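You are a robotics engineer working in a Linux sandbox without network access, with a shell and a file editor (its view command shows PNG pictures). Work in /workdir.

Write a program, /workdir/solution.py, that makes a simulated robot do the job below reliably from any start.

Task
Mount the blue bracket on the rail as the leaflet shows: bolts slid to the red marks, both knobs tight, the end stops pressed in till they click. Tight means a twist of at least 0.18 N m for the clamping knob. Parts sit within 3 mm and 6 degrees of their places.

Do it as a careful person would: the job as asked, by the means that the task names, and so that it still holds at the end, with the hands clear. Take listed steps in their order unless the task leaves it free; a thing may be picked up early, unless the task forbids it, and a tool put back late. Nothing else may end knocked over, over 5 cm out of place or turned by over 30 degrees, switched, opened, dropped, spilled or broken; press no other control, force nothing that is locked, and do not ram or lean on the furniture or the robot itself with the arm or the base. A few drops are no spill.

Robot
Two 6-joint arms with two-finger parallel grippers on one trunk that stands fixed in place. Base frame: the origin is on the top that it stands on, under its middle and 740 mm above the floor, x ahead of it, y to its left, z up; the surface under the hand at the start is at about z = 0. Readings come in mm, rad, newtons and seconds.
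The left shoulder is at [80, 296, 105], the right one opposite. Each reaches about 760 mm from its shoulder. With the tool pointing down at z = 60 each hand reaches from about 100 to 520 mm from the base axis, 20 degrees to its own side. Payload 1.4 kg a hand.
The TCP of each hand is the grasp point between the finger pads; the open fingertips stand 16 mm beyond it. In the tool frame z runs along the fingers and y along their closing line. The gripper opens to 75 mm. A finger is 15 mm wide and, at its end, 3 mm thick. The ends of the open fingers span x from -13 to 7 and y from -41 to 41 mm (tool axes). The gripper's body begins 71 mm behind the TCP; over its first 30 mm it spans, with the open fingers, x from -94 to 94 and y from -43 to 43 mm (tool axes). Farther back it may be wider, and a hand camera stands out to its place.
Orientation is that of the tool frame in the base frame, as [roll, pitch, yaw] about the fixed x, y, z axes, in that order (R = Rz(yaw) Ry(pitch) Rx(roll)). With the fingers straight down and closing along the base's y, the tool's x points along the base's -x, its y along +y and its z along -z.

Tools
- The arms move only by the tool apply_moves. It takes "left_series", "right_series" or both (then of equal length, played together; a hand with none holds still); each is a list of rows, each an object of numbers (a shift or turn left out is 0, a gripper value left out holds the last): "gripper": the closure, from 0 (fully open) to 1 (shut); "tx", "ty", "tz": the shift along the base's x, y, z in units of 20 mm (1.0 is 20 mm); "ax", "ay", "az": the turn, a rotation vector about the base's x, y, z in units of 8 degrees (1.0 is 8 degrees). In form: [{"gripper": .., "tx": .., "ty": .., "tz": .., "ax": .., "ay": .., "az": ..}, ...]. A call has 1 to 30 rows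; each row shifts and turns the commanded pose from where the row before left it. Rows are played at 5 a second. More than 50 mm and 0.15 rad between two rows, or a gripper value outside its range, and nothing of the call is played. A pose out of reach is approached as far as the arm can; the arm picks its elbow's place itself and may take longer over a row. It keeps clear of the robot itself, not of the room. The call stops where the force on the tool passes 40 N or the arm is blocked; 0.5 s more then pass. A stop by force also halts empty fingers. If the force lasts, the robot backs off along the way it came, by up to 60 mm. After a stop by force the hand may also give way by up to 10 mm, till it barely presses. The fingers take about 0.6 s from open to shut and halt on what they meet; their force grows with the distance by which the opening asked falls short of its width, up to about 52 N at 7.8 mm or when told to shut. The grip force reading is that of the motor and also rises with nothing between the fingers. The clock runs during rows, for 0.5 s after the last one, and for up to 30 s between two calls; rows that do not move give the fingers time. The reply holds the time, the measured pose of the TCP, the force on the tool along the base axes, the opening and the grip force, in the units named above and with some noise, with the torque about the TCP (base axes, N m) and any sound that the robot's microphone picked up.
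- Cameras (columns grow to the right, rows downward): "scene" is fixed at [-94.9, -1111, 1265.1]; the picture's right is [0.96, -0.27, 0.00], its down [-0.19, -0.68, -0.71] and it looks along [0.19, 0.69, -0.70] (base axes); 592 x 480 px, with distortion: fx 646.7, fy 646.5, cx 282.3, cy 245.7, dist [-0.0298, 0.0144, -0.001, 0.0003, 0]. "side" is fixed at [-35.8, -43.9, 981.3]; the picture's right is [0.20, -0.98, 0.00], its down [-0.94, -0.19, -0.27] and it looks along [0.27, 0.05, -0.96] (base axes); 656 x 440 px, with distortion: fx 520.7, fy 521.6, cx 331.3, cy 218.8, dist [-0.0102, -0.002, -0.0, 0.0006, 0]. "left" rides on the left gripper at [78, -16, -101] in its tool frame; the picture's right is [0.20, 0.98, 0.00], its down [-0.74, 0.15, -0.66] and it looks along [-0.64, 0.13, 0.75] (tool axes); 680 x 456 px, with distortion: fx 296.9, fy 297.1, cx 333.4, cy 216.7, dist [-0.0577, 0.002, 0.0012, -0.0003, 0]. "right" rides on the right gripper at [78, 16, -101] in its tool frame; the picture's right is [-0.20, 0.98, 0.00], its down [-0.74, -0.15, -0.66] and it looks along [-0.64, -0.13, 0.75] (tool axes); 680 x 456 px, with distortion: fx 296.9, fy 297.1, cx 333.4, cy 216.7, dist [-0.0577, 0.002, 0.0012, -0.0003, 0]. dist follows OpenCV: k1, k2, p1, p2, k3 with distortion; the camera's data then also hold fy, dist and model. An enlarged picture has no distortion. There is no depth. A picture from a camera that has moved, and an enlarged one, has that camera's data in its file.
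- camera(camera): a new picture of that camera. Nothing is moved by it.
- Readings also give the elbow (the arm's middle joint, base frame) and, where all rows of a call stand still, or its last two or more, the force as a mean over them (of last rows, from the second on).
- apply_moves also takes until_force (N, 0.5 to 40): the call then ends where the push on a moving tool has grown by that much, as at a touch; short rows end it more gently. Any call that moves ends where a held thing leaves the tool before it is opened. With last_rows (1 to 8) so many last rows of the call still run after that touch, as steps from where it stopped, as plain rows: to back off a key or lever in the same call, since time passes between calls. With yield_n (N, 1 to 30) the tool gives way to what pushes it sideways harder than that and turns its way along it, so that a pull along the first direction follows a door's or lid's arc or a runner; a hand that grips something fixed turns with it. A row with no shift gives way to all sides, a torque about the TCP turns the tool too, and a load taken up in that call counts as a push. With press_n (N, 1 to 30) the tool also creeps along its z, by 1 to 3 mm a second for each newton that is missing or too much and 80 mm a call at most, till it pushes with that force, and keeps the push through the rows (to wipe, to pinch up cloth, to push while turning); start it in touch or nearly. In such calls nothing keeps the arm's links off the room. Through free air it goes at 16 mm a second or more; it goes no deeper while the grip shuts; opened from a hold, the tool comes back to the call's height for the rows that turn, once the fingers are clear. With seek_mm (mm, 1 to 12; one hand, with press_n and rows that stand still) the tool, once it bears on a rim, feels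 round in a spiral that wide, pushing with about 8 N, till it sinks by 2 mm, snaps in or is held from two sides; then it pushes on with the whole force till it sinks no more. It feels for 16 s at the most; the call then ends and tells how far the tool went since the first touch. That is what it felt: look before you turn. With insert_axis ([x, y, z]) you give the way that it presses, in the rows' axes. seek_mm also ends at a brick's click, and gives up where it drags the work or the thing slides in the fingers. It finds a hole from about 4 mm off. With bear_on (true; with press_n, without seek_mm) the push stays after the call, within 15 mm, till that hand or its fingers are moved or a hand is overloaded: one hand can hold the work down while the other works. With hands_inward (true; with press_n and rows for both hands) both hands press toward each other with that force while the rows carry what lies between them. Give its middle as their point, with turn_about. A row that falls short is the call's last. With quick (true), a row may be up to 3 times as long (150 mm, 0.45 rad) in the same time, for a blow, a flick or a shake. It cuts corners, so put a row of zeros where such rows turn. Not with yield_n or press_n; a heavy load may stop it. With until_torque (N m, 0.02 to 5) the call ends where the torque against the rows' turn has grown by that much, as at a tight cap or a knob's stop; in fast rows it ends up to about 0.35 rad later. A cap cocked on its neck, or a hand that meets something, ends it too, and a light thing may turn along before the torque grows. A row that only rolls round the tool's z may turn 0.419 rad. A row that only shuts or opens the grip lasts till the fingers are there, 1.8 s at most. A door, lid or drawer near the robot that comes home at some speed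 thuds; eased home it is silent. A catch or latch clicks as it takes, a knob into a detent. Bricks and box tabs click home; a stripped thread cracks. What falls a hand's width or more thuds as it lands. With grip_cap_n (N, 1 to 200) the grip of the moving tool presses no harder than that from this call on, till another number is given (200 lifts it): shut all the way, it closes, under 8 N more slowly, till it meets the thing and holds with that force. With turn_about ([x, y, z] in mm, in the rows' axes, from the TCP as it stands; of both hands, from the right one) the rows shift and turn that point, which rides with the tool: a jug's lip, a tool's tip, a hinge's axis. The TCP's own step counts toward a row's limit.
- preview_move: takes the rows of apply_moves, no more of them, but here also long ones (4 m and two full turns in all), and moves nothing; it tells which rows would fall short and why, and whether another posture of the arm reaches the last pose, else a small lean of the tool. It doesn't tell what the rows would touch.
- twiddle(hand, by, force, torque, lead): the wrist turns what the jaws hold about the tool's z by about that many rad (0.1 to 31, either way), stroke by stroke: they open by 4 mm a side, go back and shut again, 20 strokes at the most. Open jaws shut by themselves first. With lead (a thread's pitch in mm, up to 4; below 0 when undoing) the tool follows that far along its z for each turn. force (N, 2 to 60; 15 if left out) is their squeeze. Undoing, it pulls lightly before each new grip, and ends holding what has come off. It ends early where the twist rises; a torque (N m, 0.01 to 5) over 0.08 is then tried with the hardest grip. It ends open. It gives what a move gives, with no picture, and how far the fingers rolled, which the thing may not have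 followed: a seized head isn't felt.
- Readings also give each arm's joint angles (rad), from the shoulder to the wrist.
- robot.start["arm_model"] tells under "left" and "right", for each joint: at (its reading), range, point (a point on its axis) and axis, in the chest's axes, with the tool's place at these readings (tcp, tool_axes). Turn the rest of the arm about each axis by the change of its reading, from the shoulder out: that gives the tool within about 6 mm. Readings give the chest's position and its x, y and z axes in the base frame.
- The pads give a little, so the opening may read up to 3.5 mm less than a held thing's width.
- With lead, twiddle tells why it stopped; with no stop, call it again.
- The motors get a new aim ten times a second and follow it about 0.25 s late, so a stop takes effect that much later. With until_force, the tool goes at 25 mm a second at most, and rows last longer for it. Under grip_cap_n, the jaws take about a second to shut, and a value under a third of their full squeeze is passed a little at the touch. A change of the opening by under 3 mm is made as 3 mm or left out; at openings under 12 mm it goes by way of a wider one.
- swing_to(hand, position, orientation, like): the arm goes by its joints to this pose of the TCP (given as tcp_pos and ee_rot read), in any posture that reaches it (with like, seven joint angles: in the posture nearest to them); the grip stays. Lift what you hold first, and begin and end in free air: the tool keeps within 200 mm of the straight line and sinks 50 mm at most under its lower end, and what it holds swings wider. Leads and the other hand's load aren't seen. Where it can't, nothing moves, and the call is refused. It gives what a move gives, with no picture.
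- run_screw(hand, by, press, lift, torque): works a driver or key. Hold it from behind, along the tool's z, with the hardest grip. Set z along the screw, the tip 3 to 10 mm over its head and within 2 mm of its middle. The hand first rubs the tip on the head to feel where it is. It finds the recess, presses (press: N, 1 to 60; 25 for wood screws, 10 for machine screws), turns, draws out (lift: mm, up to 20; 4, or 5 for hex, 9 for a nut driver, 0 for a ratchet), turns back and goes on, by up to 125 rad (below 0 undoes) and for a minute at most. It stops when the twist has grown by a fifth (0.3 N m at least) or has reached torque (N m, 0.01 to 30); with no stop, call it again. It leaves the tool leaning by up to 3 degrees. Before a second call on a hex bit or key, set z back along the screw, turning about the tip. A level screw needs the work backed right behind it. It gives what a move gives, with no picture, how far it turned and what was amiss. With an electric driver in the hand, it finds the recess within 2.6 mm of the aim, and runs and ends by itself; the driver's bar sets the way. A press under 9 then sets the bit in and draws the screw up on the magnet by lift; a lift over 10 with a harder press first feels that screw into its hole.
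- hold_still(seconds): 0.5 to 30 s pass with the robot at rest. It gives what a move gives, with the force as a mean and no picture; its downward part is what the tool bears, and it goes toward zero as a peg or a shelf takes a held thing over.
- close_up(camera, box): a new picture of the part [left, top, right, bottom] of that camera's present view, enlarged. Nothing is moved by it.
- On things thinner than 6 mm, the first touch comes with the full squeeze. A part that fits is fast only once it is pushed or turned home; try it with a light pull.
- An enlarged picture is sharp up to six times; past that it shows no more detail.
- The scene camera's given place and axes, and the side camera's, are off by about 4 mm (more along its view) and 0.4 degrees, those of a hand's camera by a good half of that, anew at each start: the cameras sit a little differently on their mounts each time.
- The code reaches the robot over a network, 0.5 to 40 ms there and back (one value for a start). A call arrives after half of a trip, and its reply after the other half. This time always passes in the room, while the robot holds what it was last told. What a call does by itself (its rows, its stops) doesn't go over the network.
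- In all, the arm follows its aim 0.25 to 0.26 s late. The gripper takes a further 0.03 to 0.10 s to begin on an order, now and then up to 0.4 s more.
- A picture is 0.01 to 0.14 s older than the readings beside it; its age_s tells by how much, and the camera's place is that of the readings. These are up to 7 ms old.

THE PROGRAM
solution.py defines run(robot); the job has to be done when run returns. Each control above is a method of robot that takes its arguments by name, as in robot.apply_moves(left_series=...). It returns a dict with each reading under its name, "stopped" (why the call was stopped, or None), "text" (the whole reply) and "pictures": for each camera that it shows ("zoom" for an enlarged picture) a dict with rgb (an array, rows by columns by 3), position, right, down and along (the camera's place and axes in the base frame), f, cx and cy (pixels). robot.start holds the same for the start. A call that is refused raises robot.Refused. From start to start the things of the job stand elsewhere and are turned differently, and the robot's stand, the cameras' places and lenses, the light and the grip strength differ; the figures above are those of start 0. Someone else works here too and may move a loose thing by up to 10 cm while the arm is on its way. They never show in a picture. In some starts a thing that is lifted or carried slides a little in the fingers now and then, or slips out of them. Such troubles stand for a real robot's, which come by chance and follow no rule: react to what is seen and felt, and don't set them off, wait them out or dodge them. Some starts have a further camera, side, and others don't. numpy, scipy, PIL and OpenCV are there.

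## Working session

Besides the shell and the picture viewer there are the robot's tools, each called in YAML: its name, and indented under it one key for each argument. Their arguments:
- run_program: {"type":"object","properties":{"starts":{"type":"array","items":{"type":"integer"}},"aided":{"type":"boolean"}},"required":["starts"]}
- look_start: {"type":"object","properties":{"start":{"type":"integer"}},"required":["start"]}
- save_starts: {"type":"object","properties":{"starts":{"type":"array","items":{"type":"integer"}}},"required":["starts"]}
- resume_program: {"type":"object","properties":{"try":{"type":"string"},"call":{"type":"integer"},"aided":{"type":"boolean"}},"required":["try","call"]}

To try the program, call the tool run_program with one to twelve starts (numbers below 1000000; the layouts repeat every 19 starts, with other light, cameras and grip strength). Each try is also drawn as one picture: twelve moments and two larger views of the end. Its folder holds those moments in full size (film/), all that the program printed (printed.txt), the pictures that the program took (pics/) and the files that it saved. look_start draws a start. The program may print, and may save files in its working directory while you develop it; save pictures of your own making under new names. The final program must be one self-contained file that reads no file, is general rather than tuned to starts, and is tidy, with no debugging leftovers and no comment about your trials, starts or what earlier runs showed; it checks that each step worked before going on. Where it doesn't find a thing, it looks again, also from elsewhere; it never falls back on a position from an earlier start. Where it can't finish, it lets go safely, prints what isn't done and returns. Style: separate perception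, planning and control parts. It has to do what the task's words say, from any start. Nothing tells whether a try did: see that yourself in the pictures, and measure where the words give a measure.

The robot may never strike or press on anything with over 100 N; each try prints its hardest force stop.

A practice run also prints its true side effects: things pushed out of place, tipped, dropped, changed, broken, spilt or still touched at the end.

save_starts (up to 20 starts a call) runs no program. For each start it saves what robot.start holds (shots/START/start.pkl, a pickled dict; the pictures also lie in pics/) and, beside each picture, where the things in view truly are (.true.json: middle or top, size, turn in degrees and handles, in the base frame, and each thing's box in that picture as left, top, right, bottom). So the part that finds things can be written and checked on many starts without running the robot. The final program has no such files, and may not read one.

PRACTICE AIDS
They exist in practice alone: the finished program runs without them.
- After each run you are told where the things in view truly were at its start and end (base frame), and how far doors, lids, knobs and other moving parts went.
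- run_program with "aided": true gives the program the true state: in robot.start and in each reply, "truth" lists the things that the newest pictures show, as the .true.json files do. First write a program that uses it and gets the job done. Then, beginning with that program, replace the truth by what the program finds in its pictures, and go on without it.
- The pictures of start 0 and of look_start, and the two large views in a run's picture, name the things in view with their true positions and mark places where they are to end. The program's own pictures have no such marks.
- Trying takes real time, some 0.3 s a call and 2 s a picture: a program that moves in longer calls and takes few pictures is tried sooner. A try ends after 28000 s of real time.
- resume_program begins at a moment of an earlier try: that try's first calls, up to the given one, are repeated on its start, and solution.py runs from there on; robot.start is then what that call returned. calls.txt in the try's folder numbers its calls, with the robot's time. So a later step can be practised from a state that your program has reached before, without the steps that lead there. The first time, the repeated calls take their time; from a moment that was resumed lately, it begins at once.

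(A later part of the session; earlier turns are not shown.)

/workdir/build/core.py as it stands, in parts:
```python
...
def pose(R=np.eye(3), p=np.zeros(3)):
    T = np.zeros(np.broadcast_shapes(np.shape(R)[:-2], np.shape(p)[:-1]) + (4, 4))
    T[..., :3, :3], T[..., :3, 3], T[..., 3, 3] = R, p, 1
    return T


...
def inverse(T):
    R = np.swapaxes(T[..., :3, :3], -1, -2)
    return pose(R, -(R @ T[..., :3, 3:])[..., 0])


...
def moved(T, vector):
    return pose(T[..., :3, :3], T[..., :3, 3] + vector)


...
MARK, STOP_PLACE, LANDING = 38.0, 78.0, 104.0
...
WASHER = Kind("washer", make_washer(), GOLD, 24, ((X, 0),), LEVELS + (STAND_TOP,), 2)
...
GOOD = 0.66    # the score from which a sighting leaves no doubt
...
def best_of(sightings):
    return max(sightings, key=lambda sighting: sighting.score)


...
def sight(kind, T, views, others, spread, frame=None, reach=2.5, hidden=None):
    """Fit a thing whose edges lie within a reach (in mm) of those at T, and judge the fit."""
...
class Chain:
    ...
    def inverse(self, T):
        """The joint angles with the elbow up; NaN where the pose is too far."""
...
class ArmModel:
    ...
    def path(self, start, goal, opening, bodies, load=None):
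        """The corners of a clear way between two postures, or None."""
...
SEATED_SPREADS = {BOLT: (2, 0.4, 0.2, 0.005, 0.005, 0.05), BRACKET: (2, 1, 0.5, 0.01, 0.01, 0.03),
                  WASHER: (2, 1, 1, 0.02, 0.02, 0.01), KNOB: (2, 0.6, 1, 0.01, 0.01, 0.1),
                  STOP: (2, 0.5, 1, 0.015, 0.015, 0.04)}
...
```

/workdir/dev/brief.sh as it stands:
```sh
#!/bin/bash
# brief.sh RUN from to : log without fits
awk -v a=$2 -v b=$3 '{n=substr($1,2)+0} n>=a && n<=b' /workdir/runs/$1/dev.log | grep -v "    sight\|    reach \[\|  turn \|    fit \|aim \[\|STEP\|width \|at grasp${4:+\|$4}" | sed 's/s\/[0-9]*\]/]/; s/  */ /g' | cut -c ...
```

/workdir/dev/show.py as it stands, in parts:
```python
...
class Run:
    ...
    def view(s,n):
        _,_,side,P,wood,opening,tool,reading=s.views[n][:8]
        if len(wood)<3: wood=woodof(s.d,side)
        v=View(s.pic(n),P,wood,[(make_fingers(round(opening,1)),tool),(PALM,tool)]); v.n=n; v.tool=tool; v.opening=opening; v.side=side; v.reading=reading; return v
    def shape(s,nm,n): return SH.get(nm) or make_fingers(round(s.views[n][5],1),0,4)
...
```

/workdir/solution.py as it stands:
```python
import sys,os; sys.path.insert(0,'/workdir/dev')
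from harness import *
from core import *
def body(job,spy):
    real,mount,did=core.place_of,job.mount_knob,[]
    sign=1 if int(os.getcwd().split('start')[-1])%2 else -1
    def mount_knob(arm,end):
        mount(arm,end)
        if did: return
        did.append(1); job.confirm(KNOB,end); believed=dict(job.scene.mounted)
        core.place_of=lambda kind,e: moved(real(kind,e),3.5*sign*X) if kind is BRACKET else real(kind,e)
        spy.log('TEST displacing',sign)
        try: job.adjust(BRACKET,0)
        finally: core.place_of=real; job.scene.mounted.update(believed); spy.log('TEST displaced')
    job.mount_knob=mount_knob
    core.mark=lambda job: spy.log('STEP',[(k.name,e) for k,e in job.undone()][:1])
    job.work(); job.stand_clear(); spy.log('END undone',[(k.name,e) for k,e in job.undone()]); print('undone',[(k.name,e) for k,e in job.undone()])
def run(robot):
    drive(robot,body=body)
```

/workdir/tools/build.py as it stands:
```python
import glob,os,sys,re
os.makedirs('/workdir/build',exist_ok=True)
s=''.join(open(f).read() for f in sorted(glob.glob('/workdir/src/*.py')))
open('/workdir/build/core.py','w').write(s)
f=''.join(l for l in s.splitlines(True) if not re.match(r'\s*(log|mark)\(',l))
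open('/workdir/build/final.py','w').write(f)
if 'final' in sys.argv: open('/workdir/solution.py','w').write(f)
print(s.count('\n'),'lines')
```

run_program:
  starts: [116,110,129,112,97,77]

```text
start 116: the program ran to its end; ended at 2130 s after 1442 calls; force stops 0; side effects: none; picture: runs/039_start116/film.png
truly, at the start (base frame, mm): slotted rail middle [234.0, -8.0, 27.0], turned 5.0 degrees; angle bracket middle [297.0, -205.0, 35.0], turned -90.0 degrees; short slot bolt middle [284.0, 217.0, 28.0], turned 81.0 degrees; gold washer middle [227.0, 318.0, 23.0], turned -106.0 degrees; short slot bolt middle [355.0, 305.0, 6.0], turned 163.0 degrees; gold washer middle [208.0, 250.0, 23.0], turned -106.0 degrees; clamping knob middle [142.0, -172.0, 14.0], turned -173.0 degrees; end stop middle [237.0, -315.0, 24.0], turned -90.0 degrees; clamping knob middle [207.0, -214.0, 24.0], turned -65.0 degrees; end stop middle [297.0, -315.0, 24.0], turned -90.0 degrees; short bolt board middle [253.0, 300.0, 12.0], turned -106.0 degrees; bracket board middle [265.0, -240.0, 10.0], turned -90.0 degrees; rail leaflet middle [514.0, 116.0, 133.0], turned -96.0 degrees
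truly, at the end (base frame, mm): slotted rail middle [234.0, -8.0, 27.0], turned 5.0 degrees; angle bracket middle [233.0, -3.0, 77.0], turned 5.0 degrees; short slot bolt middle [270.0, -5.0, 59.0], turned 1.0 degrees; gold washer middle [270.0, -4.0, 61.0], turned 107.0 degrees; short slot bolt middle [197.0, -11.0, 59.0], turned 1.0 degrees; gold washer middle [197.0, -11.0, 61.0], turned 88.0 degrees; clamping knob middle [197.0, -11.0, 75.0], turned 50.0 degrees; end stop middle [156.0, -15.0, 58.0], turned 5.0 degrees; clamping knob middle [270.0, -5.0, 75.0], turned -12.0 degrees; end stop middle [312.0, -1.0, 58.0], turned 7.0 degrees; blue cloth middle [135.0, -682.0, 20.0], its own corners [[141.0, -562.0, 1.0], [179.0, -674.0, 3.0], [58.0, -740.0, 1.0], [79.0, -615.0, 1.0]], 29% lying open; short bolt board middle [253.0, 300.0, 12.0], turned -106.0 degrees; bracket board middle [265.0, -240.0, 10.0], turned -90.0 degrees
undone []

start 110: the program ran to its end; ended at 2253 s after 1367 calls; force stops 0; side effects: none; picture: runs/039_start110/film.png
truly, at the start (base frame, mm): slotted rail middle [196.0, 116.0, 27.0], turned -4.0 degrees; angle bracket middle [247.0, -224.0, 35.0], turned -111.0 degrees; short slot bolt middle [263.0, 324.0, 28.0], turned -163.0 degrees; gold washer middle [180.0, 295.0, 23.0], turned -90.0 degrees; short slot bolt middle [171.0, 423.0, 9.0], turned 12.0 degrees; gold washer middle [180.0, 225.0, 23.0], turned -90.0 degrees; clamping knob middle [88.0, -148.0, 12.0], turned 131.0 degrees; end stop middle [187.0, -315.0, 24.0], turned -90.0 degrees; clamping knob middle [175.0, -239.0, 24.0], turned -90.0 degrees; end stop middle [247.0, -315.0, 24.0], turned -90.0 degrees; short bolt board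 middle [210.0, 285.0, 12.0], turned -90.0 degrees; rail leaflet middle [513.0, 101.0, 133.0], turned -97.0 degrees; bracket board middle [215.0, -240.0, 10.0], turned -90.0 degrees
truly, at the end (base frame, mm): slotted rail middle [196.0, 116.0, 27.0], turned -4.0 degrees; angle bracket middle [195.0, 121.0, 77.0], turned -4.0 degrees; short slot bolt middle [158.0, 119.0, 59.0], turned 172.0 degrees; gold washer middle [158.0, 119.0, 61.0], turned 141.0 degrees; gold washer middle [233.0, 113.0, 61.0], turned 131.0 degrees; clamping knob middle [158.0, 119.0, 75.0], turned -150.0 degrees; end stop middle [118.0, 121.0, 58.0], turned 176.0 degrees; clamping knob middle [233.0, 113.0, 75.0], turned 53.0 degrees; end stop middle [274.0, 111.0, 58.0], turned -4.0 degrees; blue cloth middle [85.0, -682.0, 20.0], its own corners [[91.0, -562.0, 1.0], [129.0, -674.0, 3.0], [8.0, -740.0, 1.0], [29.0, -615.0, 1.0]], 29% lying open; short bolt board middle [210.0, 285.0, 12.0], turned -90.0 degrees; bracket board middle [215.0, -240.0, 10.0], turned -90.0 degrees
undone []

start 129: the program ran to its end; ended at 2266 s after 1327 calls; force stops 0; side effects: none; picture: runs/039_start129/film.png
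truly, at the start (base frame, mm): slotted rail middle [196.0, 116.0, 27.0], turned -4.0 degrees; angle bracket middle [247.0, -224.0, 35.0], turned -111.0 degrees; short slot bolt middle [263.0, 324.0, 28.0], turned -163.0 degrees; gold washer middle [180.0, 295.0, 23.0], turned -90.0 degrees; short slot bolt middle [171.0, 423.0, 9.0], turned 12.0 degrees; gold washer middle [180.0, 225.0, 23.0], turned -90.0 degrees; clamping knob middle [88.0, -148.0, 12.0], turned 131.0 degrees; end stop middle [187.0, -315.0, 24.0], turned -90.0 degrees; clamping knob middle [175.0, -239.0, 24.0], turned -90.0 degrees; end stop middle [247.0, -315.0, 24.0], turned -90.0 degrees; short bolt board middle [210.0, 285.0, 12.0], turned -90.0 degrees; rail leaflet middle [513.0, 101.0, 133.0], turned -97.0 degrees; bracket board middle [215.0, -240.0, 10.0], turned -90.0 degrees
truly, at the end (base frame, mm): slotted rail middle [196.0, 116.0, 27.0], turned -4.0 degrees; angle bracket middle [197.0, 122.0, 77.0], turned -4.0 degrees; short slot bolt middle [158.0, 119.0, 59.0], turned 172.0 degrees; gold washer middle [159.0, 118.0, 61.0], turned 154.0 degrees; short slot bolt middle [235.0, 113.0, 59.0], turned 172.0 degrees; gold washer middle [235.0, 113.0, 61.0], turned -140.0 degrees; clamping knob middle [235.0, 113.0, 75.0], turned -100.0 degrees; end stop middle [274.0, 111.0, 58.0], turned -2.0 degrees; clamping knob middle [158.0, 119.0, 75.0], turned -51.0 degrees; end stop middle [118.0, 121.0, 58.0], turned -4.0 degrees; blue cloth middle [85.0, -682.0, 20.0], its own corners [[91.0, -562.0, 1.0], [129.0, -674.0, 3.0], [8.0, -740.0, 1.0], [29.0, -615.0, 1.0]], 29% lying open; short bolt board middle [210.0, 285.0, 12.0], turned -90.0 degrees; bracket board middle [215.0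, -240.0, 10.0], turned -90.0 degrees
undone []

start 112: the program ran to its end; ended at 1919 s after 1254 calls; force stops 0; side effects: none; picture: runs/039_start112/film.png
truly, at the start (base frame, mm): slotted rail middle [225.0, 5.0, 27.0], turned -50.0 degrees; angle bracket middle [308.0, -195.0, 35.0], turned 85.0 degrees; short slot bolt middle [302.0, 347.0, 28.0], turned 74.0 degrees; gold washer middle [212.0, 285.0, 23.0], turned -107.0 degrees; short slot bolt middle [218.0, 328.0, 28.0], turned 104.0 degrees; gold washer middle [191.0, 218.0, 23.0], turned -107.0 degrees; clamping knob middle [186.0, -178.0, 15.0], turned 90.0 degrees; end stop middle [237.0, -315.0, 24.0], turned -90.0 degrees; clamping knob middle [225.0, -239.0, 24.0], turned -90.0 degrees; end stop middle [297.0, -315.0, 24.0], turned -90.0 degrees; bracket board middle [265.0, -240.0, 10.0], turned -90.0 degrees; short bolt board middle [237.0, 267.0, 12.0], turned -107.0 degrees; rail leaflet middle [555.0, 80.0, 133.0], turned -99.0 degrees
truly, at the end (base frame, mm): slotted rail middle [225.0, 5.0, 27.0], turned -50.0 degrees; angle bracket middle [229.0, 9.0, 77.0], turned -50.0 degrees; short slot bolt middle [201.0, 34.0, 59.0], turned -54.0 degrees; gold washer middle [201.0, 34.0, 61.0], turned 67.0 degrees; short slot bolt middle [249.0, -24.0, 59.0], turned 126.0 degrees; gold washer middle [250.0, -24.0, 61.0], turned 83.0 degrees; clamping knob middle [201.0, 34.0, 75.0], turned -29.0 degrees; end stop middle [275.0, -54.0, 58.0], turned -50.0 degrees; clamping knob middle [249.0, -24.0, 75.0], turned -63.0 degrees; end stop middle [175.0, 65.0, 58.0], turned 130.0 degrees; blue cloth middle [135.0, -682.0, 20.0], its own corners [[141.0,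 -562.0, 1.0], [179.0, -674.0, 3.0], [58.0, -740.0, 1.0], [79.0, -615.0, 1.0]], 29% lying open; short bolt board middle [237.0, 267.0, 12.0], turned -107.0 degrees; bracket board middle [265.0, -240.0, 10.0], turned -90.0 degrees
undone []

start 97: the program ran to its end; ended at 2028 s after 1287 calls; force stops 0; side effects: none; picture: runs/039_start97/film.png
truly, at the start (base frame, mm): slotted rail middle [234.0, -8.0, 27.0], turned 5.0 degrees; angle bracket middle [297.0, -205.0, 35.0], turned -90.0 degrees; short slot bolt middle [284.0, 217.0, 28.0], turned 81.0 degrees; gold washer middle [227.0, 318.0, 23.0], turned -106.0 degrees; short slot bolt middle [355.0, 305.0, 6.0], turned 163.0 degrees; gold washer middle [208.0, 250.0, 23.0], turned -106.0 degrees; clamping knob middle [142.0, -172.0, 14.0], turned -173.0 degrees; end stop middle [237.0, -315.0, 24.0], turned -90.0 degrees; clamping knob middle [207.0, -214.0, 24.0], turned -65.0 degrees; end stop middle [297.0, -315.0, 24.0], turned -90.0 degrees; short bolt board middle [253.0, 300.0, 12.0], turned -106.0 degrees; bracket board middle [265.0, -240.0, 10.0], turned -90.0 degrees; rail leaflet middle [514.0, 116.0, 133.0], turned -96.0 degrees
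truly, at the end (base frame, mm): slotted rail middle [234.0, -8.0, 27.0], turned 5.0 degrees; angle bracket middle [233.0, -3.0, 77.0], turned 5.0 degrees; short slot bolt middle [271.0, -5.0, 59.0], turned 1.0 degrees; gold washer middle [198.0, -12.0, 61.0], turned 58.0 degrees; short slot bolt middle [197.0, -11.0, 59.0], turned 1.0 degrees; gold washer middle [271.0, -5.0, 61.0], turned 119.0 degrees; clamping knob middle [197.0, -11.0, 75.0], turned 56.0 degrees; end stop middle [156.0, -15.0, 58.0], turned 5.0 degrees; clamping knob middle [271.0, -5.0, 75.0], turned -33.0 degrees; end stop middle [312.0, -1.0, 58.0], turned 6.0 degrees; blue cloth middle [135.0, -682.0, 20.0], its own corners [[141.0, -562.0, 1.0], [179.0, -674.0, 3.0], [58.0, -740.0, 1.0], [79.0, -615.0, 1.0]], 29% lying open; short bolt board middle [253.0, 300.0, 12.0], turned -106.0 degrees; bracket board middle [265.0, -240.0, 10.0], turned -90.0 degrees
undone []

start 77: the program ran to its end; ended at 2230 s after 1238 calls; force stops 0; side effects: none; picture: runs/039_start77/film.png
truly, at the start (base frame, mm): slotted rail middle [213.0, -6.0, 27.0], turned -28.0 degrees; angle bracket middle [343.0, -158.0, 33.0], turned -172.0 degrees; short slot bolt middle [305.0, 405.0, 6.0], turned -90.0 degrees; gold washer middle [220.0, 299.0, 23.0], turned -98.0 degrees; short slot bolt middle [288.0, 154.0, 6.0], turned -84.0 degrees; gold washer middle [210.0, 230.0, 23.0], turned -98.0 degrees; clamping knob middle [217.0, -176.0, 24.0], turned -108.0 degrees; end stop middle [237.0, -315.0, 24.0], turned -90.0 degrees; clamping knob middle [225.0, -239.0, 24.0], turned -90.0 degrees; end stop middle [338.0, -326.0, 15.0], turned 0.0 degrees; bracket board middle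 [265.0, -240.0, 10.0], turned -90.0 degrees; short bolt board middle [248.0, 285.0, 12.0], turned -98.0 degrees; rail leaflet middle [556.0, 114.0, 133.0], turned -80.0 degrees
truly, at the end (base frame, mm): slotted rail middle [213.0, -6.0, 27.0], turned -28.0 degrees; angle bracket middle [216.0, -1.0, 77.0], turned -28.0 degrees; gold washer middle [246.0, -24.0, 61.0], turned 44.0 degrees; short slot bolt middle [246.0, -24.0, 59.0], turned -32.0 degrees; gold washer middle [180.0, 11.0, 61.0], turned 85.0 degrees; clamping knob middle [246.0, -24.0, 75.0], turned -53.0 degrees; end stop middle [144.0, 31.0, 58.0], turned -29.0 degrees; clamping knob middle [179.0, 12.0, 75.0], turned -1.0 degrees; end stop middle [282.0, -43.0, 58.0], turned 152.0 degrees; blue cloth middle [135.0, -682.0, 20.0], its own corners [[141.0, -562.0, 1.0], [179.0, -674.0, 3.0], [58.0, -740.0, 1.0], [79.0, -615.0, 1.0]], 29% lying open; short bolt board middle [248.0, 285.0, 12.0], turned -98.0 degrees; bracket board middle [264.0, -240.0, 10.0], turned -90.0 degrees
undone []
```

```bash
cd /workdir; python tools/build.py final; for s in 116 110 129 112 97 77; do echo "== $s"; grep "mounted bracket\|DONE bracket\|TROUBLE\|TEST" runs/039_start$s/dev.log | sed 's/s\/[0-9]*\]/]/; s/  */ /g' | cut -c1-70; done; cat > dev/along.py <<'EOF'
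"""offsets in the rail's frame from pasted end truth lines"""
import sys,re,numpy as np
for line in sys.stdin:
    if not line.strip(): continue
    name,_,line=line.partition('|')
    items=[(m[1].strip(),np.array(eval(m[2])),float(m[3])) for m in re.finditer(r'([a-z ]+) middle (\[[^\]]*\]), turned (-?[\d.]+)',line)]
    _,c,t=next(i for i in items if 'rail' in i[0]); a=np.radians(t); R=np.array([[np.cos(a),np.sin(a)],[-np.sin(a),np.cos(a)]]); out=[]
    for n,p,tt in items:
        x,y=R@(p-c)[:2]; key=n.split()[-1]
        X={'bracket':0,'bolt':38,'washer':38,'knob':38,'stop':78}.get(key)
        if X is None: continue
        turn=(tt-t+90)%180-90 if key in('bolt','stop') else (tt-t+180)%360-180 if key=='bracket' else 0
        out.append('%s %.1f z%d%s'%(key,np.hypot(x-np.sign(x)*X,y-(5.8 if key=='bracket' else 0)),p[2],' %d°'%turn if turn else ''))
    print(name,'; '.join(sorted(out)))
EOF
```

```text
2527 lines
== 116
[276 521] TROUBLE the left arm stopped: stopped in row 6 (left hand): 
[395 723] mounted bracket 0 0.93 [-0.5 -0.6 -0.4 6.4 1.4 -0.8]
[395 723] DONE bracket 0
[532 968] TEST displacing -1
[537 977] mounted bracket 0 1.06 [ 4.1 -0.4 -0.6 2. 2.9 0.4]
[544 990] mounted bracket 0 1.04 [ 3.7 -0.9 -0.7 5. 0.5 -0.3]
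[547 993] mounted bracket 0 1.03 [ 3.8 -0.9 -0.7 5.5 0.1 -0.6]
[563 1010] TEST displaced
[565 1010] mounted bracket 0 0.99 [-2.9 0. -0.5 3.1 -1.3 -3.8]
[569 1014] mounted bracket 0 1.02 [-2.5 0.1 -0.6 1.6 1.3 -3.7]
[573 1019] mounted bracket 0 1.02 [-2.4 -0.1 -0.8 4.8 1.1 -4.5]
[590 1034] mounted bracket 0 1.04 [-1.1 -0.7 -0.1 5.1 -4.5 -0.5]
[590 1034] DONE bracket 0
== 110
[177 306] TROUBLE the bolt isn't where it was
[378 731] mounted bracket 0 1.01 [-0.7 -0.1 -0.5 2.8 2.3 -2.9]
[378 731] DONE bracket 0
[519 1002] TEST displacing -1
[525 1015] mounted bracket 0 1.07 [ 2.9 -0.2 -0.8 1.9 5.8 -2.3]
[531 1026] mounted bracket 0 1.00 [ 3. -0.1 -0.8 2.5 4.3 -1.2]
[542 1040] TEST displaced
[544 1040] mounted bracket 0 0.99 [-2.7 0.8 -0.6 2.5 3.4 1.4]
[548 1043] mounted bracket 0 1.05 [-3. 0.7 -0.8 2.7 5.5 2.6]
[552 1048] mounted bracket 0 0.98 [-2.9 0.7 -0.8 1.6 3.5 2.3]
[563 1060] mounted bracket 0 0.98 [-1. -0.4 -0.4 3.2 2.3 -5.4]
[563 1060] DONE bracket 0
== 129
[202 375] TROUBLE the left arm stopped: stopped in row 17 (left hand):
[350 674] mounted bracket 0 0.95 [-0.1 -0.9 -0.2 4.1 6.7 -3. ]
[350 674] DONE bracket 0
[582 1082] TROUBLE the knob doesn't go on
[615 1144] mounted bracket 0 1.06 [-0.1 -0.5 -0.3 -1.3 0.4 -1. ]
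[615 1144] DONE bracket 0
[657 1222] TEST displacing 1
[661 1225] mounted bracket 0 1.05 [-2.9 -0.6 -0.6 -0.4 3.2 0.8]
[665 1230] mounted bracket 0 0.97 [-3.3 -1. -0.5 0.6 8.1 0.8]
[668 1233] mounted bracket 0 0.99 [-3.3 -0.9 -0.5 1.3 7.5 -0.3]
[687 1251] TEST displaced
[689 1251] mounted bracket 0 1.02 [ 2.7 0.1 -0.7 1.8 -1.9 -5.4]
[693 1254] mounted bracket 0 1.05 [ 2.5 0.1 -0.7 0.5 2.1 -4.7]
[697 1259] mounted bracket 0 0.98 [ 2.8 -0.1 -0.8 0.4 0.6 -6.1]
[714 1275] mounted bracket 0 1.04 [ 0.8 0.7 -0.4 1.1 1. 5.7]
[714 1275] DONE bracket 0
== 112
[303 504] mounted bracket 0 0.97 [ 0. -0.8 -0.3 4.4 5.1 -0.6]
[303 504] DONE bracket 0
[454 813] TEST displacing -1
[458 817] mounted bracket 0 1.05 [ 3.1 -0.4 -0.5 5.1 1.8 2.6]
[462 822] mounted bracket 0 1.01 [ 3.1 -0.6 -0.6 5.4 -0.3 0.9]
[473 836] TEST displaced
[475 836] mounted bracket 0 0.98 [-4.4 -1. -0.4 3.6 0.8 -4.4]
[479 840] mounted bracket 0 1.01 [-4.2 -1. -0.6 4. -1. -7.9]
[483 845] mounted bracket 0 0.99 [-4. -1. -0.8 3.5 0.1 -8. ]
[502 864] mounted bracket 0 1.01 [ 0.1 -0.2 -0.5 3.8 0. -0.9]
[502 864] DONE bracket 0
[814 1249] TROUBLE the knob isn't where it was
== 97
[314 616] mounted bracket 0 0.88 [ 0.8 -0.4 -0.5 4. 4.6 -6.6]
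[314 616] DONE bracket 0
[493 952] TEST displacing 1
[498 961] mounted bracket 0 1.08 [-2.5 -0.2 -0.6 1.9 5.5 -6.6]
[504 971] mounted bracket 0 1.06 [-3. -0.4 -0.7 2.4 3. -7. ]
[507 974] mounted bracket 0 1.04 [-2.9 -0.4 -0.7 2.2 2.2 -7.1]
[539 1002] TEST displaced
[541 1002] mounted bracket 0 1.02 [ 2.3 -0.7 -0.5 2.5 2.3 -8.8]
[545 1006] mounted bracket 0 1.07 [ 2.2 -0.6 -0.6 1.6 2. -9.7]
[550 1014] mounted bracket 0 1.06 [ 2.4 -0.8 -0.5 1.7 3.8 -8.6]
[568 1031] mounted bracket 0 0.98 [ 0.2 -0.4 -0.2 3.3 3.3 3.7]
[568 1031] DONE bracket 0
== 77
[307 596] mounted bracket 0 1.04 [-0.4 0.5 -0.3 0.7 -2.9 0.6]
[307 596] DONE bracket 0
[414 792] TEST displacing 1
[419 805] mounted bracket 0 0.98 [-3.5 0.4 -0.5 1.4 0.9 3.6]
[424 813] mounted bracket 0 0.95 [-3.3 1. -0.7 2.1 0.9 4.6]
[439 829] TEST displaced
[441 829] mounted bracket 0 0.89 [ 3.4 -0.2 -0.6 0. -3.7 -10.9]
[445 833] mounted bracket 0 0.94 [ 3.4 -0.3 -0.8 0.5 -1.6 -10.8]
[449 838] mounted bracket 0 0.93 [ 3.4 -0.4 -0.8 1.4 -1.7 -12.3]
[463 854] mounted bracket 0 0.91 [ 0.9 0.5 -0.5 -0.7 -1. 2.6]
[463 854] DONE bracket 0
[1056 1783] TROUBLE the end stop isn't seen clearly
[1092 1878] TROUBLE the end stop isn't seen clearly
[1128 1982] TROUBLE the end stop isn't seen clearly
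```

```bash
cd /workdir; awk '{n=substr($1,2)+0} n>=1015 && n<=1175' runs/039_start77/dev.log | grep "plan\|TROUBLE\|settled\|STEP\|held\|DONE" | sed 's/s\/[0-9]*\]/]/; s/  */ /g' | cut -c1-150
```

```text
[1022 1680] STEP [('end stop', -1)]
[1024 1680] DONE end stop -1
[1024 1680] STEP [('end stop', 1)]
[1024 1680] plan end stop right -8.7 end 0 lean 0 [ 311.9 -328.9 74.3] 0 None
[1029 1694] settled STOP pic 1029 sup 0.72 col 0.97 strain 3.3 score 1.09 [ 341.6 -329.2 13.6] tilt 71.7 0.0s
[1029 1694] plan end stop right -6.8 end 0 lean 0 [ 323.3 -336.8 72.9] 0 None
[1032 1699] settled STOP pic 1032 sup 0.73 col 0.98 strain 0.1 score 1.12 [ 342.2 -328.5 13.9] tilt 72.3 0.0s
[1032 1699] plan end stop right -11.1 end 0 lean 0 [ 323.7 -336.1 73.2] 0 None
[1038 1716] settled STOP pic 1038 sup 0.65 col 0.91 strain 0.1 score 1.01 [ 350.4 -325.3 6.6] tilt 89.9 0.0s
[1038 1716] STEP [('end stop', 1)]
[1038 1716] plan end stop right 26.6 end 0 lean 15 [ 351.3 -327. 57.5] 28.0 [ 280.9 -441.6 17.9]
[1041 1730] settled STOP pic 1041 sup 0.61 col 0.90 strain 0.2 score 0.97 [ 349.1 -324.2 7.2] tilt 89.8 0.0s
[1041 1730] plan end stop right -3.3 end 0 lean 0 [ 339.9 -301.9 60.2] 0 None
[1044 1736] settled STOP pic 1044 sup 0.65 col 0.93 strain 0.1 score 1.02 [ 351. -323.2 7. ] tilt 90.1 0.0s
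[1044 1736] plan end stop right 25.7 end 0 lean 7 [ 351.2 -323.6 58.1] 28.0 [ 280.2 -440.4 18. ]
[1047 1752] settled STOP pic 1047 sup 0.62 col 0.89 strain 0.1 score 0.98 [ 349.5 -324.9 7.2] tilt 89.8 0.0s
[1047 1752] plan end stop right -3.8 end 0 lean 0 [ 340.3 -302.6 60.1] 0 None
[1050 1760] settled STOP pic 1050 sup 0.64 col 0.93 strain 0.1 score 1.01 [ 351.4 -323.3 7.1] tilt 90.1 0.0s
[1050 1760] plan end stop right 25.3 end 0 lean 7 [ 351.5 -323.7 58.1] 28.0 [ 280.2 -440.4 18. ]
[1053 1776] settled STOP pic 1053 sup 0.62 col 0.89 strain 0.1 score 0.98 [ 349.8 -325.2 7. ] tilt 89.9 0.0s
[1053 1776] plan end stop right -4.1 end 0 lean 0 [ 340.6 -302.9 60. ] 0 None
[1056 1783] settled STOP pic 1056 sup 0.65 col 0.93 strain 0.1 score 1.02 [ 351.2 -323.3 6.9] tilt 90.1 0.0s
[1056 1783] TROUBLE the end stop isn't seen clearly
[1056 1783] STEP [('end stop', 1)]
[1074 1819] settled STOP pic 1074 sup 0.52 col 0.87 strain 0.0 score 0.87 [ 350.2 -324.3 6.5] tilt 89.9 0.0s
[1074 1819] STEP [('end stop', 1)]
[1074 1819] plan end stop right 27.2 end 0 lean 23 [ 351.7 -327.2 57.1] 28.0 [ 350. -443.3 17.5]
[1077 1834] settled STOP pic 1077 sup 0.61 col 0.93 strain 0.5 score 0.98 [ 349. -323.8 7.1] tilt 89.9 0.0s
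[1077 1834] plan end stop right -2.7 end 0 lean 0 [ 339. -348. 60.1] 0 None
[1080 1839] settled STOP pic 1080 sup 0.61 col 0.88 strain 0.0 score 0.96 [ 350.4 -324.1 7. ] tilt 90.0 0.0s
[1080 1839] plan end stop right 26.8 end 0 lean 15 [ 351.2 -325.8 57.9] 28.0 [ 280.9 -441.6 17.9]
[1083 1854] settled STOP pic 1083 sup 0.60 col 0.89 strain 0.2 score 0.95 [ 349.2 -324.6 7.6] tilt 89.8 0.0s
[1083 1854] plan end stop right -3.0 end 0 lean 0 [ 339.2 -348.8 60.5] 0 None
[1086 1859] settled STOP pic 1086 sup 0.61 col 0.88 strain 0.0 score 0.97 [ 350.3 -324.3 6.8] tilt 90.0 0.0s
[1086 1859] plan end stop right 26.8 end 0 lean 15 [ 351.2 -326. 57.7] 28.0 [ 280.9 -441.6 17.9]
[1089 1872] settled STOP pic 1089 sup 0.61 col 0.89 strain 0.2 score 0.96 [ 349. -324.9 7.1] tilt 89.8 0.0s
[1089 1872] plan end stop right -2.9 end 0 lean 0 [ 339. -349.1 60. ] 0 None
[1092 1878] settled STOP pic 1092 sup 0.61 col 0.90 strain 0.1 score 0.97 [ 350.8 -324. 7. ] tilt 90.1 0.0s
[1092 1878] TROUBLE the end stop isn't seen clearly
[1092 1878] STEP [('end stop', 1)]
[1110 1913] settled STOP pic 1110 sup 0.57 col 0.88 strain 0.0 score 0.92 [ 350.8 -325.3 6.1] tilt 90.0 0.0s
[1110 1913] STEP [('end stop', 1)]
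[1110 1913] plan end stop right 26.2 end 0 lean 7 [ 351. -325.7 57.1] 28.0 [ 280.2 -440.4 18. ]
[1113 1928] settled STOP pic 1113 sup 0.60 col 0.88 strain 0.1 score 0.95 [ 349.9 -323.5 6.9] tilt 89.9 0.0s
[1113 1928] plan end stop right 27.7 end 0 lean 23 [ 351.4 -326.5 57.4] 28.0 [ 350. -443.3 17.5]
[1116 1942] settled STOP pic 1116 sup 0.59 col 0.84 strain 2.0 score 0.91 [ 345.6 -328.3 -1.5] tilt 0.4 0.0s
[1116 1942] plan end stop right 8.3 end 1 lean 15 [ 343.8 -324.9 52.9] 20.0 None
[1119 1947] settled STOP pic 1119 sup 0.69 col 0.96 strain 0.3 score 1.08 [ 351. -324.5 7.4] tilt 89.8 0.0s
[1119 1947] plan end stop right 25.8 end 0 lean 7 [ 351.2 -324.9 58.5] 28.0 [ 280.2 -440.4 18. ]
[1122 1962] settled STOP pic 1122 sup 0.61 col 0.88 strain 0.1 score 0.97 [ 349.4 -325. 6.9] tilt 89.8 0.0s
[1122 1962] plan end stop right -3.3 end 0 lean 0 [ 339.4 -349.2 59.9] 0 None
[1125 1967] settled STOP pic 1125 sup 0.62 col 0.88 strain 0.0 score 0.97 [ 350.4 -324.7 6.8] tilt 90.0 0.0s
[1125 1967] plan end stop right 26.7 end 0 lean 15 [ 351.3 -326.4 57.7] 28.0 [ 280.9 -441.6 17.9]
[1128 1982] settled STOP pic 1128 sup 0.60 col 0.89 strain 0.2 score 0.96 [ 349.3 -324.6 7.3] tilt 89.8 0.0s
[1128 1982] TROUBLE the end stop isn't seen clearly
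[1128 1982] STEP [('end stop', 1)]
[1145 2016] settled STOP pic 1145 sup 0.58 col 0.89 strain 0.0 score 0.94 [ 350.9 -325.5 6.2] tilt 90.0 0.0s
[1145 2016] STEP [('end stop', 1)]
[1145 2016] plan end stop right 29.0 end 0 lean 7 [ 351. -325.9 57.3] 28.0 [ 280.2 -440.4 18. ]
[1148 2031] settled STOP pic 1148 sup 0.60 col 0.88 strain 0.1 score 0.95 [ 349.8 -323.5 6.9] tilt 89.9 0.0s
[1148 2031] plan end stop right -1.8 end 0 lean 0 [ 339.8 -347.7 59.8] 0 None
[1151 2036] settled STOP pic 1151 sup 0.61 col 0.94 strain 0.2 score 0.99 [ 349.7 -324.5 6.4] tilt 89.8 0.0s
[1151 2036] plan end stop right -5.5 end 0 lean 0 [ 339.7 -348.7 59.4] 0 None
[1156 2051] settled STOP pic 1156 sup 0.63 col 0.93 strain 0.3 score 1.00 [ 370.1 -300.9 6. ] tilt 89.8 0.0s
[1156 2051] STEP [('end stop', 1)]
[1156 2051] plan end stop right 15.6 end 0 lean 45 [ 359.4 -309.4 54.3] 44.0 [ 294.9 -443. 24.3]
[1159 2069] settled STOP pic 1159 sup 0.75 col 0.98 strain 0.1 score 1.14 [ 372.2 -300.5 7. ] tilt 90.0 0.0s
[1159 2069] plan end stop right 14.1 end 0 lean 45 [ 361.6 -309.1 55.2] 44.0 [ 294.9 -443. 24.3]
[1173 2109] held 1.11 [ 0.4 -0. 0.4 0.2 3.5 0.8]
```

```bash
cd /workdir; bash dev/brief.sh 039_start129 470 660 "start \|push" | head -90
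```

```text
[471 916] held 0.92 [ 0.2 -0. -0. 0.5 8. -0.2]
[473 918] entered [ 0.2 -0.5 0.3]
[476 921] mounted bolt -1 0.00 [ -0.3 -0.2 0. 1.5 0.3 -10.6]
[477 921] held 0.95 [ 0. -0. 0. -0.1 1. -0.3]
[485 937] held 0.93 [ 0.2 0. 0.1 -1.2 10.4 0.2]
[487 940] entered [-0.6 0.4 0.3]
[490 942] mounted bolt -1 0.00 [ -0.3 -0.2 0. 1.5 0.3 -10.6]
[491 942] held 0.94 [ 0. 0. 0. -1.3 1.3 -0.4]
[497 953] held 0.92 [ 0. 0. -0. 0.1 -0.1 -0.6]
[503 964] held 0.91 [-0. 0. 0. -0.2 -0.6 0.1]
[507 970] held 0.91 [ 0. -0. -0. -0.3 0.3 0.4]
[509 972] entered [-0.8 -0.5 0.2]
[512 975] mounted bolt -1 0.13 [ -4.8 -0.3 0. 1.7 0.3 -11.6]
[513 975] held 0.95 [-0. 0. 0. -0.8 -0.3 -0.6]
[520 988] held 0.90 [ 0. 0. -0. 0.8 -0.4 0.4]
[522 991] entered [-0.2 1.7 0.1]
[525 993] mounted bolt -1 0.00 [ -0.3 -0.2 0. 1.5 0.3 -10.6]
[526 993] held 0.96 [-0. -0. 0. 0.1 0.2 -1.6]
[535 1012] held 0.94 [ 0. -0. -0. 0.4 -0.1 0.4]
[538 1015] held 0.93 [ 0. -0. -0. 0.4 -0.6 -0.4]
[544 1026] held 0.89 [ 0.4 0. 0.2 -1.3 25.2 -1.5]
[546 1028] entered [ 0.3 -0.4 0.2]
[549 1031] mounted bolt -1 0.15 [ 6.4 -0.2 0. 1.5 0.3 -5.2]
[550 1031] held 0.94 [ 0. -0. 0. -0.9 5.1 1.1]
[556 1042] held 0.91 [ 0. 0. 0. -0.8 0.8 0.4]
[563 1056] held 0.90 [ 0. -0. 0. 0. 0.7 -0.4]
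[565 1058] entered [ 2.1 -0.4 0.1]
[568 1061] mounted bolt -1 0.25 [ -6.9 -0.2 0. 1.1 -0.1 -10.9]
[569 1061] held 0.92 [ 0. -0. -0. 1. 1.8 -0.1]
[573 1066] held 0.91 [-0. 0. -0. -0.8 -0.7 -0.6]
[579 1077] held 0.90 [-0. -0. -0. 0.2 -1.6 0.1]
[581 1080] entered [-0.2 0.6 0.2]
[582 1082] TROUBLE the knob doesn't go on
[599 1116] locate KNOB pic 599 sup 0.51 col 0.79 strain 1.4 score 0.82 [110.2 -49.5 13.4] tilt 0.8 0.8s
[599 1116] settled KNOB pic 599 sup 0.51 col 0.79 strain 0.4 score 0.83 [110.1 -49.5 13.4] tilt 0.3 0.0s
[615 1144] mounted bracket 0 1.06 [-0.1 -0.5 -0.3 -1.3 0.4 -1. ]
[615 1144] DONE bracket 0
[615 1144] plan knob left 2.0 end 1 lean 0 [109.1 -49.4 70.2] 43.0 None
[620 1160] locate KNOB pic 620 sup 0.49 col 0.75 strain 1.1 score 0.79 [109.6 -49.6 13.7] tilt 4.9 0.8s
[620 1160] settled KNOB pic 620 sup 0.51 col 0.76 strain 0.0 score 0.81 [109.8 -49.5 13.6] tilt 0.1 0.0s
[620 1160] plan knob left 0.5 end 1 lean 0 [108.8 -49.5 70.4] 43.0 None
[630 1181] held 0.87 [-0. 0.1 0.2 2.5 -4.5 1.3]
[636 1196] mounted bolt 1 0.65 [ 0.2 0.1 0. -0.8 0.8 -7. ]
[637 1196] held 0.76 [-0.1 -0. 0.1 3.3 0.1 6.7]
[642 1204] held 0.73 [ 0. -0. 0.1 2.3 0.5 1.6]
[645 1207] held 0.72 [-0. -0. 0.1 1.4 -0.1 2.8]
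[647 1210] entered [ 0.6 0.5 -3.4]
[652 1217] pulled [38.5 0.6 72.1]
[657 1222] mounted knob 1 0.75 [ 0.7 0.3 8. -3. -0.2 1476.9]
[657 1222] TEST displacing 1
```

```bash
cd /workdir; grep "mounted bolt -1\|mounted washer -1\|entered\|pulled\|DONE\|plan knob" runs/039_start129/dev.log | sed 's/s\/[0-9]*\]/]/; s/  */ /g' | cut -c1-100; python dev/show.py 039_start129 tmp/m129.png $(grep "mounted bolt -1" runs/039_start129/dev.log | awk '{n=substr($1,2)+0} n>440{print n}' | tr '\n' ' ')
```

```text
[180 300] mounted bolt -1 0.55 [ -0.6 -0.1 0. 1. 0.1 -11.3]
[180 300] DONE bolt -1
[294 556] DONE bolt 1
[341 665] entered [-0.4 1.3 -8.8]
[350 674] DONE bracket 0
[380 725] entered [-0.7 1.3 -7.5]
[385 730] DONE washer 1
[403 769] mounted bolt -1 0.72 [ -0.3 -0.2 0. 1.5 0.3 -10.6]
[412 782] entered [-0.9 1.7 -6.7]
[417 787] mounted washer -1 1.01 [-0.4 0.3 0.5 1.5 1.2 -8.6]
[417 787] DONE washer -1
[417 787] plan knob left 25.7 end 0 lean 45 [ 92.3 -140.1 59.9] 43.0 [129.4 -40.3 24.8]
[420 797] plan knob left 24.2 end 0 lean 45 [ 91.9 -141.2 58.7] 43.0 [129.4 -40.3 24.8]
[441 848] plan knob right 9.3 end -1 lean 46 [127.9 -47.8 65.4] 43.0 None
[445 863] plan knob right 7.9 end -1 lean 48 [127.4 -48.1 64.2] 43.0 None
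[461 897] mounted bolt -1 0.10 [-4.7 -0.2 0. 1.5 0.5 -9.2]
[473 918] entered [ 0.2 -0.5 0.3]
[476 921] mounted bolt -1 0.00 [ -0.3 -0.2 0. 1.5 0.3 -10.6]
[487 940] entered [-0.6 0.4 0.3]
[490 942] mounted bolt -1 0.00 [ -0.3 -0.2 0. 1.5 0.3 -10.6]
[509 972] entered [-0.8 -0.5 0.2]
[512 975] mounted bolt -1 0.13 [ -4.8 -0.3 0. 1.7 0.3 -11.6]
[522 991] entered [-0.2 1.7 0.1]
[525 993] mounted bolt -1 0.00 [ -0.3 -0.2 0. 1.5 0.3 -10.6]
[546 1028] entered [ 0.3 -0.4 0.2]
[549 1031] mounted bolt -1 0.15 [ 6.4 -0.2 0. 1.5 0.3 -5.2]
[565 1058] entered [ 2.1 -0.4 0.1]
[568 1061] mounted bolt -1 0.25 [ -6.9 -0.2 0. 1.1 -0.1 -10.9]
[581 1080] entered [-0.2 0.6 0.2]
[615 1144] DONE bracket 0
[615 1144] plan knob left 2.0 end 1 lean 0 [109.1 -49.4 70.2] 43.0 None
[620 1160] plan knob left 0.5 end 1 lean 0 [108.8 -49.5 70.4] 43.0 None
[647 1210] entered [ 0.6 0.5 -3.4]
[652 1217] pulled [38.5 0.6 72.1]
[714 1275] DONE bracket 0
[925 1571] DONE knob 1
[925 1571] plan knob right 4.1 end -1 lean 15 [ 177. -244.6 83. ] 43.0 None
[930 1587] plan knob right 2.6 end -1 lean 15 [ 175.6 -245.3 81.6] 43.0 None
[946 1624] mounted bolt -1 0.60 [ 2.8 -0.3 -0. 1.4 0.9 -10.9]
[963 1654] entered [ 0.9 0. -3. ]
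[968 1661] pulled [-33.8 0.2 71.4]
[1191 1978] DONE knob -1
[1250 2090] DONE end stop 1
[1325 2258] DONE end stop -1
[461, 476, 490, 512, 525, 549, 568, 946]
```

View /workdir/tmp/m129.png

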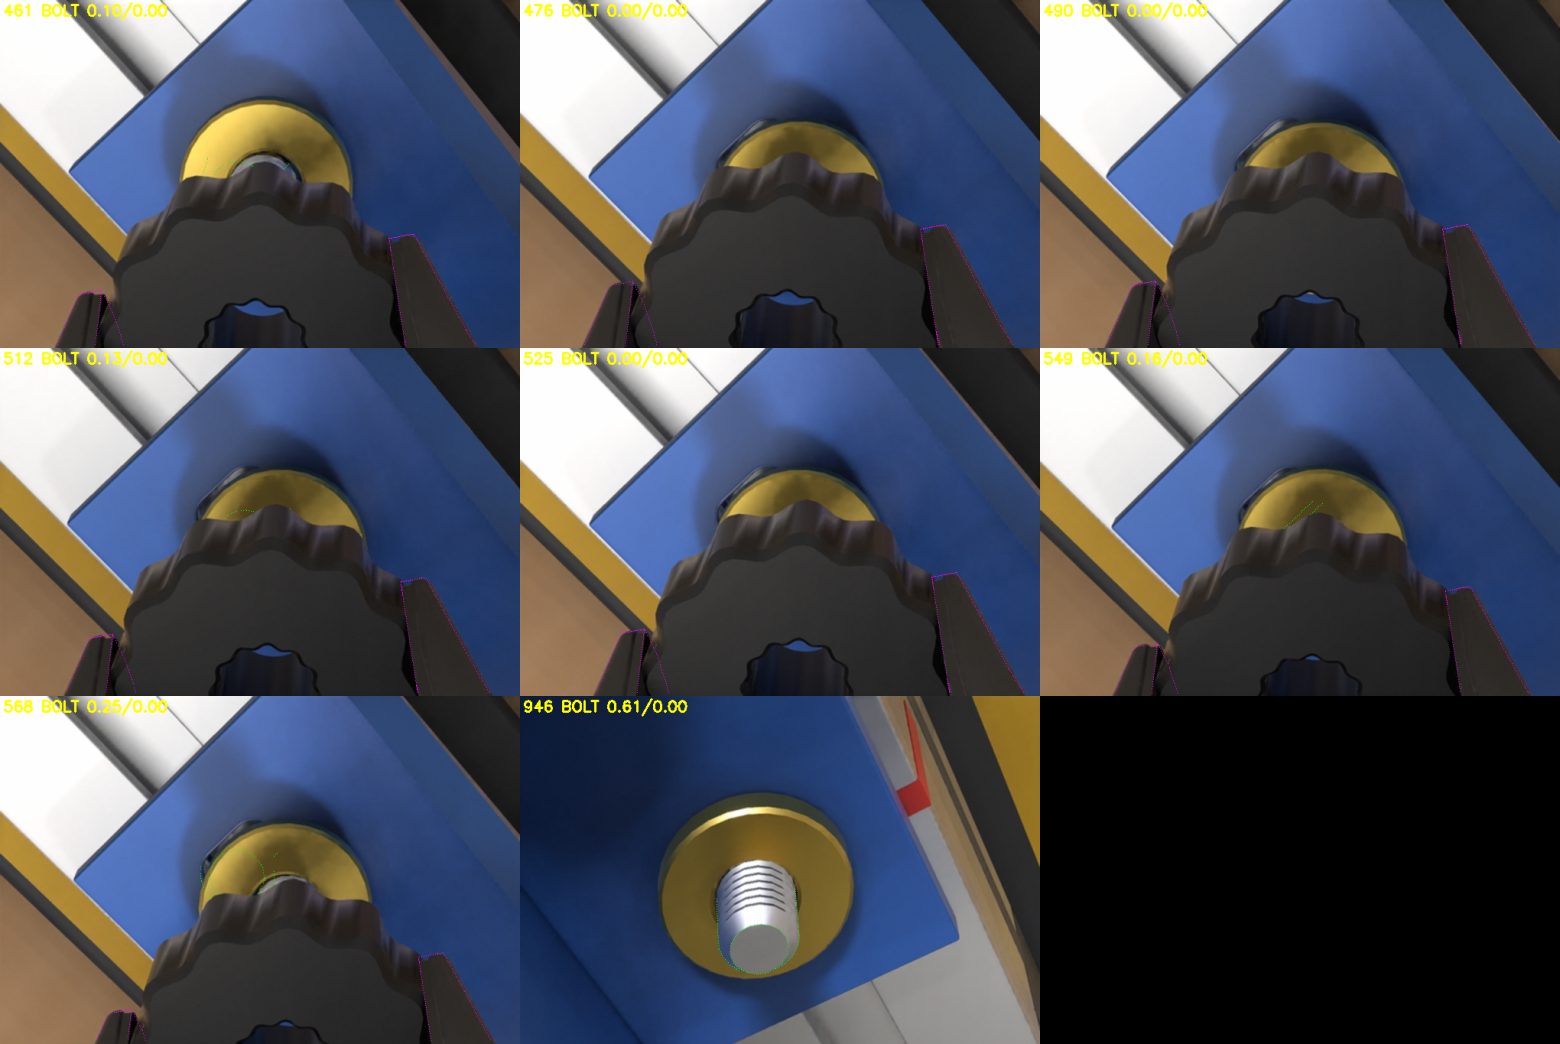

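```bash
cd /workdir; cat > dev/wsh.py <<'EOF'
import sys,glob,re,pickle; sys.path[:0]=['/workdir/dev']
from show import *
for run in sorted(sum((glob.glob('/workdir/runs/%s*'%a) for a in sys.argv[1:]),[])):
    try: r=Run(run[14:]); txt=open(run+'/dev.log').read()
    except Exception as e: continue
    washers=[int(m[1]) for m in re.finditer(r'\[(\d+) [^\]]*\] DONE washer',txt)]
    if len(washers)<2: continue
    out=[]
    for m in re.finditer(r'\[(\d+) [^\]]*\] mounted bolt (-?\d) (\S+) \[\s*([^\]]*)\]',txt):
        n,e,score,x=int(m[1]),int(m[2]),float(m[3]),float(m[4].split()[0])
        if n<=washers[1]: continue
        f=[f for f in r.fits if f[0]=='fit' and f[3]=='BOLT' and f[1][0]==n][0]
        oth=[(r.shape(a,n),T) for a,T in f[8] if a]; rail=oth[0][1]
        ws=[k for k,(s,T) in enumerate(oth) if s is WASHER.shape and np.sign((inverse(rail)@T)[0,3])==e]
        T=oth[ws[0]][1]; oth=[o for k,o in enumerate(oth) if k!=ws[0]]; view=r.view(n)
        S=lambda T,reach:sight(WASHER,T,[view],oth,SEATED_SPREADS[WASHER],pose(rail[:3,:3],T[:3,3]),reach)
        a=S(T,3)
        if a.score<GOOD or a.support<0.3:
            b=best_of(S(moved(T,d*rail[:3,0]),2) for d in(-5,-2.5,0,2.5,5)); a=b if b.score>a.score+0.05 else a
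        b=best_of(S(moved(T,d*rail[:3,0]),2) for d in(-5,-2.5,0,2.5,5))
        out.append('b%.2f %.1f w%.2f %.1f (%.1f)'%(score,x,a.score,(inverse(rail)@a.pose)[0,3]-e*MARK,(inverse(rail)@b.pose)[0,3]-e*MARK))
    print(run[14:].ljust(13),' | '.join(out),flush=True)
EOF
timeout 575 python dev/wsh.py 039 036 034 2>&1 | tail -40
```

```text
034_start72   b0.15 -3.9 w0.97 -0.2 (-0.2) | b0.69 0.6 w0.73 0.6 (0.6)
034_start73   b0.67 0.6 w0.74 0.2 (0.3) | b0.66 0.1 w0.70 -0.2 (-0.1)
034_start74   b0.57 0.4 w0.81 0.4 (0.2) | b0.66 0.9 w0.80 0.8 (1.1)
034_start77   b0.66 -0.6 w0.76 -0.8 (-0.7) | b0.66 -0.6 w0.75 -0.6 (-0.6)
034_start78   b0.65 1.4 w0.77 1.0 (1.1) | b0.64 1.3 w0.72 1.0 (1.5) | b0.64 2.3 w0.71 2.2 (2.7) | b0.66 2.5 w0.76 2.5 (2.9) | b0.64 2.8 w0.67 2.6 (3.2) | b0.65 2.5 w0.75 2.3 (2.8) | b0.65 2.9 w0.71 2.6 (3.0)
034_start83   b0.59 0.5 w0.73 -0.1 (-0.1) | b0.60 -1.6 w0.76 -2.0 (-2.0)
034_start84   b0.72 -1.3 w0.67 -1.1 (-1.1) | b0.72 -4.3 w0.60 -3.4 (-3.5) | b0.62 -0.6 w0.77 -1.4 (-1.2)
034_start86   b0.67 -1.2 w0.80 -0.3 (-0.3) | b0.72 -3.9 w0.81 -3.9 (-4.1)
034_start89   b0.54 1.5 w0.72 1.8 (1.8) | b0.65 1.1 w0.81 0.9 (1.0) | b0.69 3.4 w0.70 3.1 (3.2)
034_start93   b0.53 -1.3 w0.83 -1.5 (-1.9) | b0.66 -0.3 w0.78 -0.9 (-0.6)
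034_start96   b0.68 -0.3 w0.73 0.5 (0.5) | b0.70 -0.2 w0.73 -1.0 (-1.4)
036_start101  b0.65 -0.3 w0.68 -0.0 (0.1) | b0.70 0.0 w0.70 -0.3 (-0.3)
036_start102  b0.69 0.2 w0.71 -0.3 (0.8) | b0.72 0.4 w0.71 1.0 (1.4)
036_start103  b0.72 -0.5 w0.69 0.2 (-0.1) | b0.70 0.4 w0.82 0.8 (0.6) | b0.69 0.2 w0.68 1.1 (-0.1)
036_start104  b0.63 1.0 w0.77 -0.0 (0.6) | b0.68 1.0 w0.64 0.5 (1.0) | b0.66 3.8 w0.65 4.1 (4.2) | b0.69 3.9 w0.66 4.2 (4.2)
036_start105  b0.61 1.1 w0.69 1.4 (1.3) | b0.66 -1.0 w0.73 -1.4 (-1.4)
036_start108  b0.60 1.5 w0.76 1.2 (1.2) | b0.69 2.1 w0.72 2.3 (2.3)
036_start110  b0.00 0.2 w1.06 -0.6 (-0.6) | b0.00 0.2 w1.02 4.2 (4.2) | b0.00 0.2 w1.03 4.1 (4.1) | b0.29 6.9 w1.08 2.9 (3.0) | b0.43 7.5 w0.96 2.8 (2.9) | b0.42 7.6 w0.98 2.8 (2.8) | b0.48 3.0 w0.91 2.9 (2.9) | b0.55 0.2 w0.75 0.7 (0.4)
036_start112  b0.69 1.2 w0.74 1.0 (1.0) | b0.65 -1.3 w0.74 -1.5 (-1.5)
036_start113  b0.61 0.3 w0.80 0.7 (0.5) | b0.57 0.5 w0.79 0.9 (0.4)
036_start115  b0.62 0.1 w0.66 0.8 (0.8) | b0.65 -0.5 w0.70 -1.5 (-1.0)
036_start129  b0.12 -3.5 w1.01 -0.5 (-0.5) | b0.00 0.1 w1.08 3.0 (3.0) | b0.15 -5.3 w1.09 2.9 (3.0) | b0.20 7.2 w1.08 2.8 (2.9) | b0.36 7.4 w1.08 3.1 (3.2) | b0.46 2.9 w0.99 3.1 (3.1) | b0.62 1.5 w0.81 1.5 (1.4)
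036_start97   b0.61 1.5 w0.74 0.9 (1.0) | b0.52 3.2 w0.83 3.7 (3.7)
039_start110  b0.00 -0.0 w1.06 -0.5 (-0.5) | b0.67 0.0 w0.74 -0.1 (-0.1) | b0.71 2.3 w0.72 1.6 (2.2)
039_start112  b0.52 -0.9 w0.77 -1.5 (-1.4) | b0.72 -1.0 w0.73 -1.0 (-0.7)
039_start116  b0.69 1.4 w0.83 1.9 (1.9) | b0.58 1.3 w0.80 2.1 (2.0)
039_start129  b0.10 -4.7 w1.02 -0.2 (-0.2) | b0.00 -0.3 w1.04 2.9 (3.0) | b0.00 -0.3 w1.02 3.1 (3.2) | b0.13 -4.8 w0.66 2.0 (3.1) | b0.00 -0.3 w1.04 2.9 (3.0) | b0.15 6.4 w1.07 2.8 (2.8) | b0.25 -6.9 w1.04 3.6 (3.7) | b0.65 0.2 w0.81 1.3 (1.1) | b0.60 2.8 w0.74 2.5 (2.7)
039_start77   b0.69 0.2 w0.67 0.5 (0.7) | b0.66 -0.3 w0.73 -0.9 (-0.9)
039_start97   b0.60 1.0 w0.78 0.6 (0.6) | b0.51 2.6 w0.70 2.4 (2.1)
```

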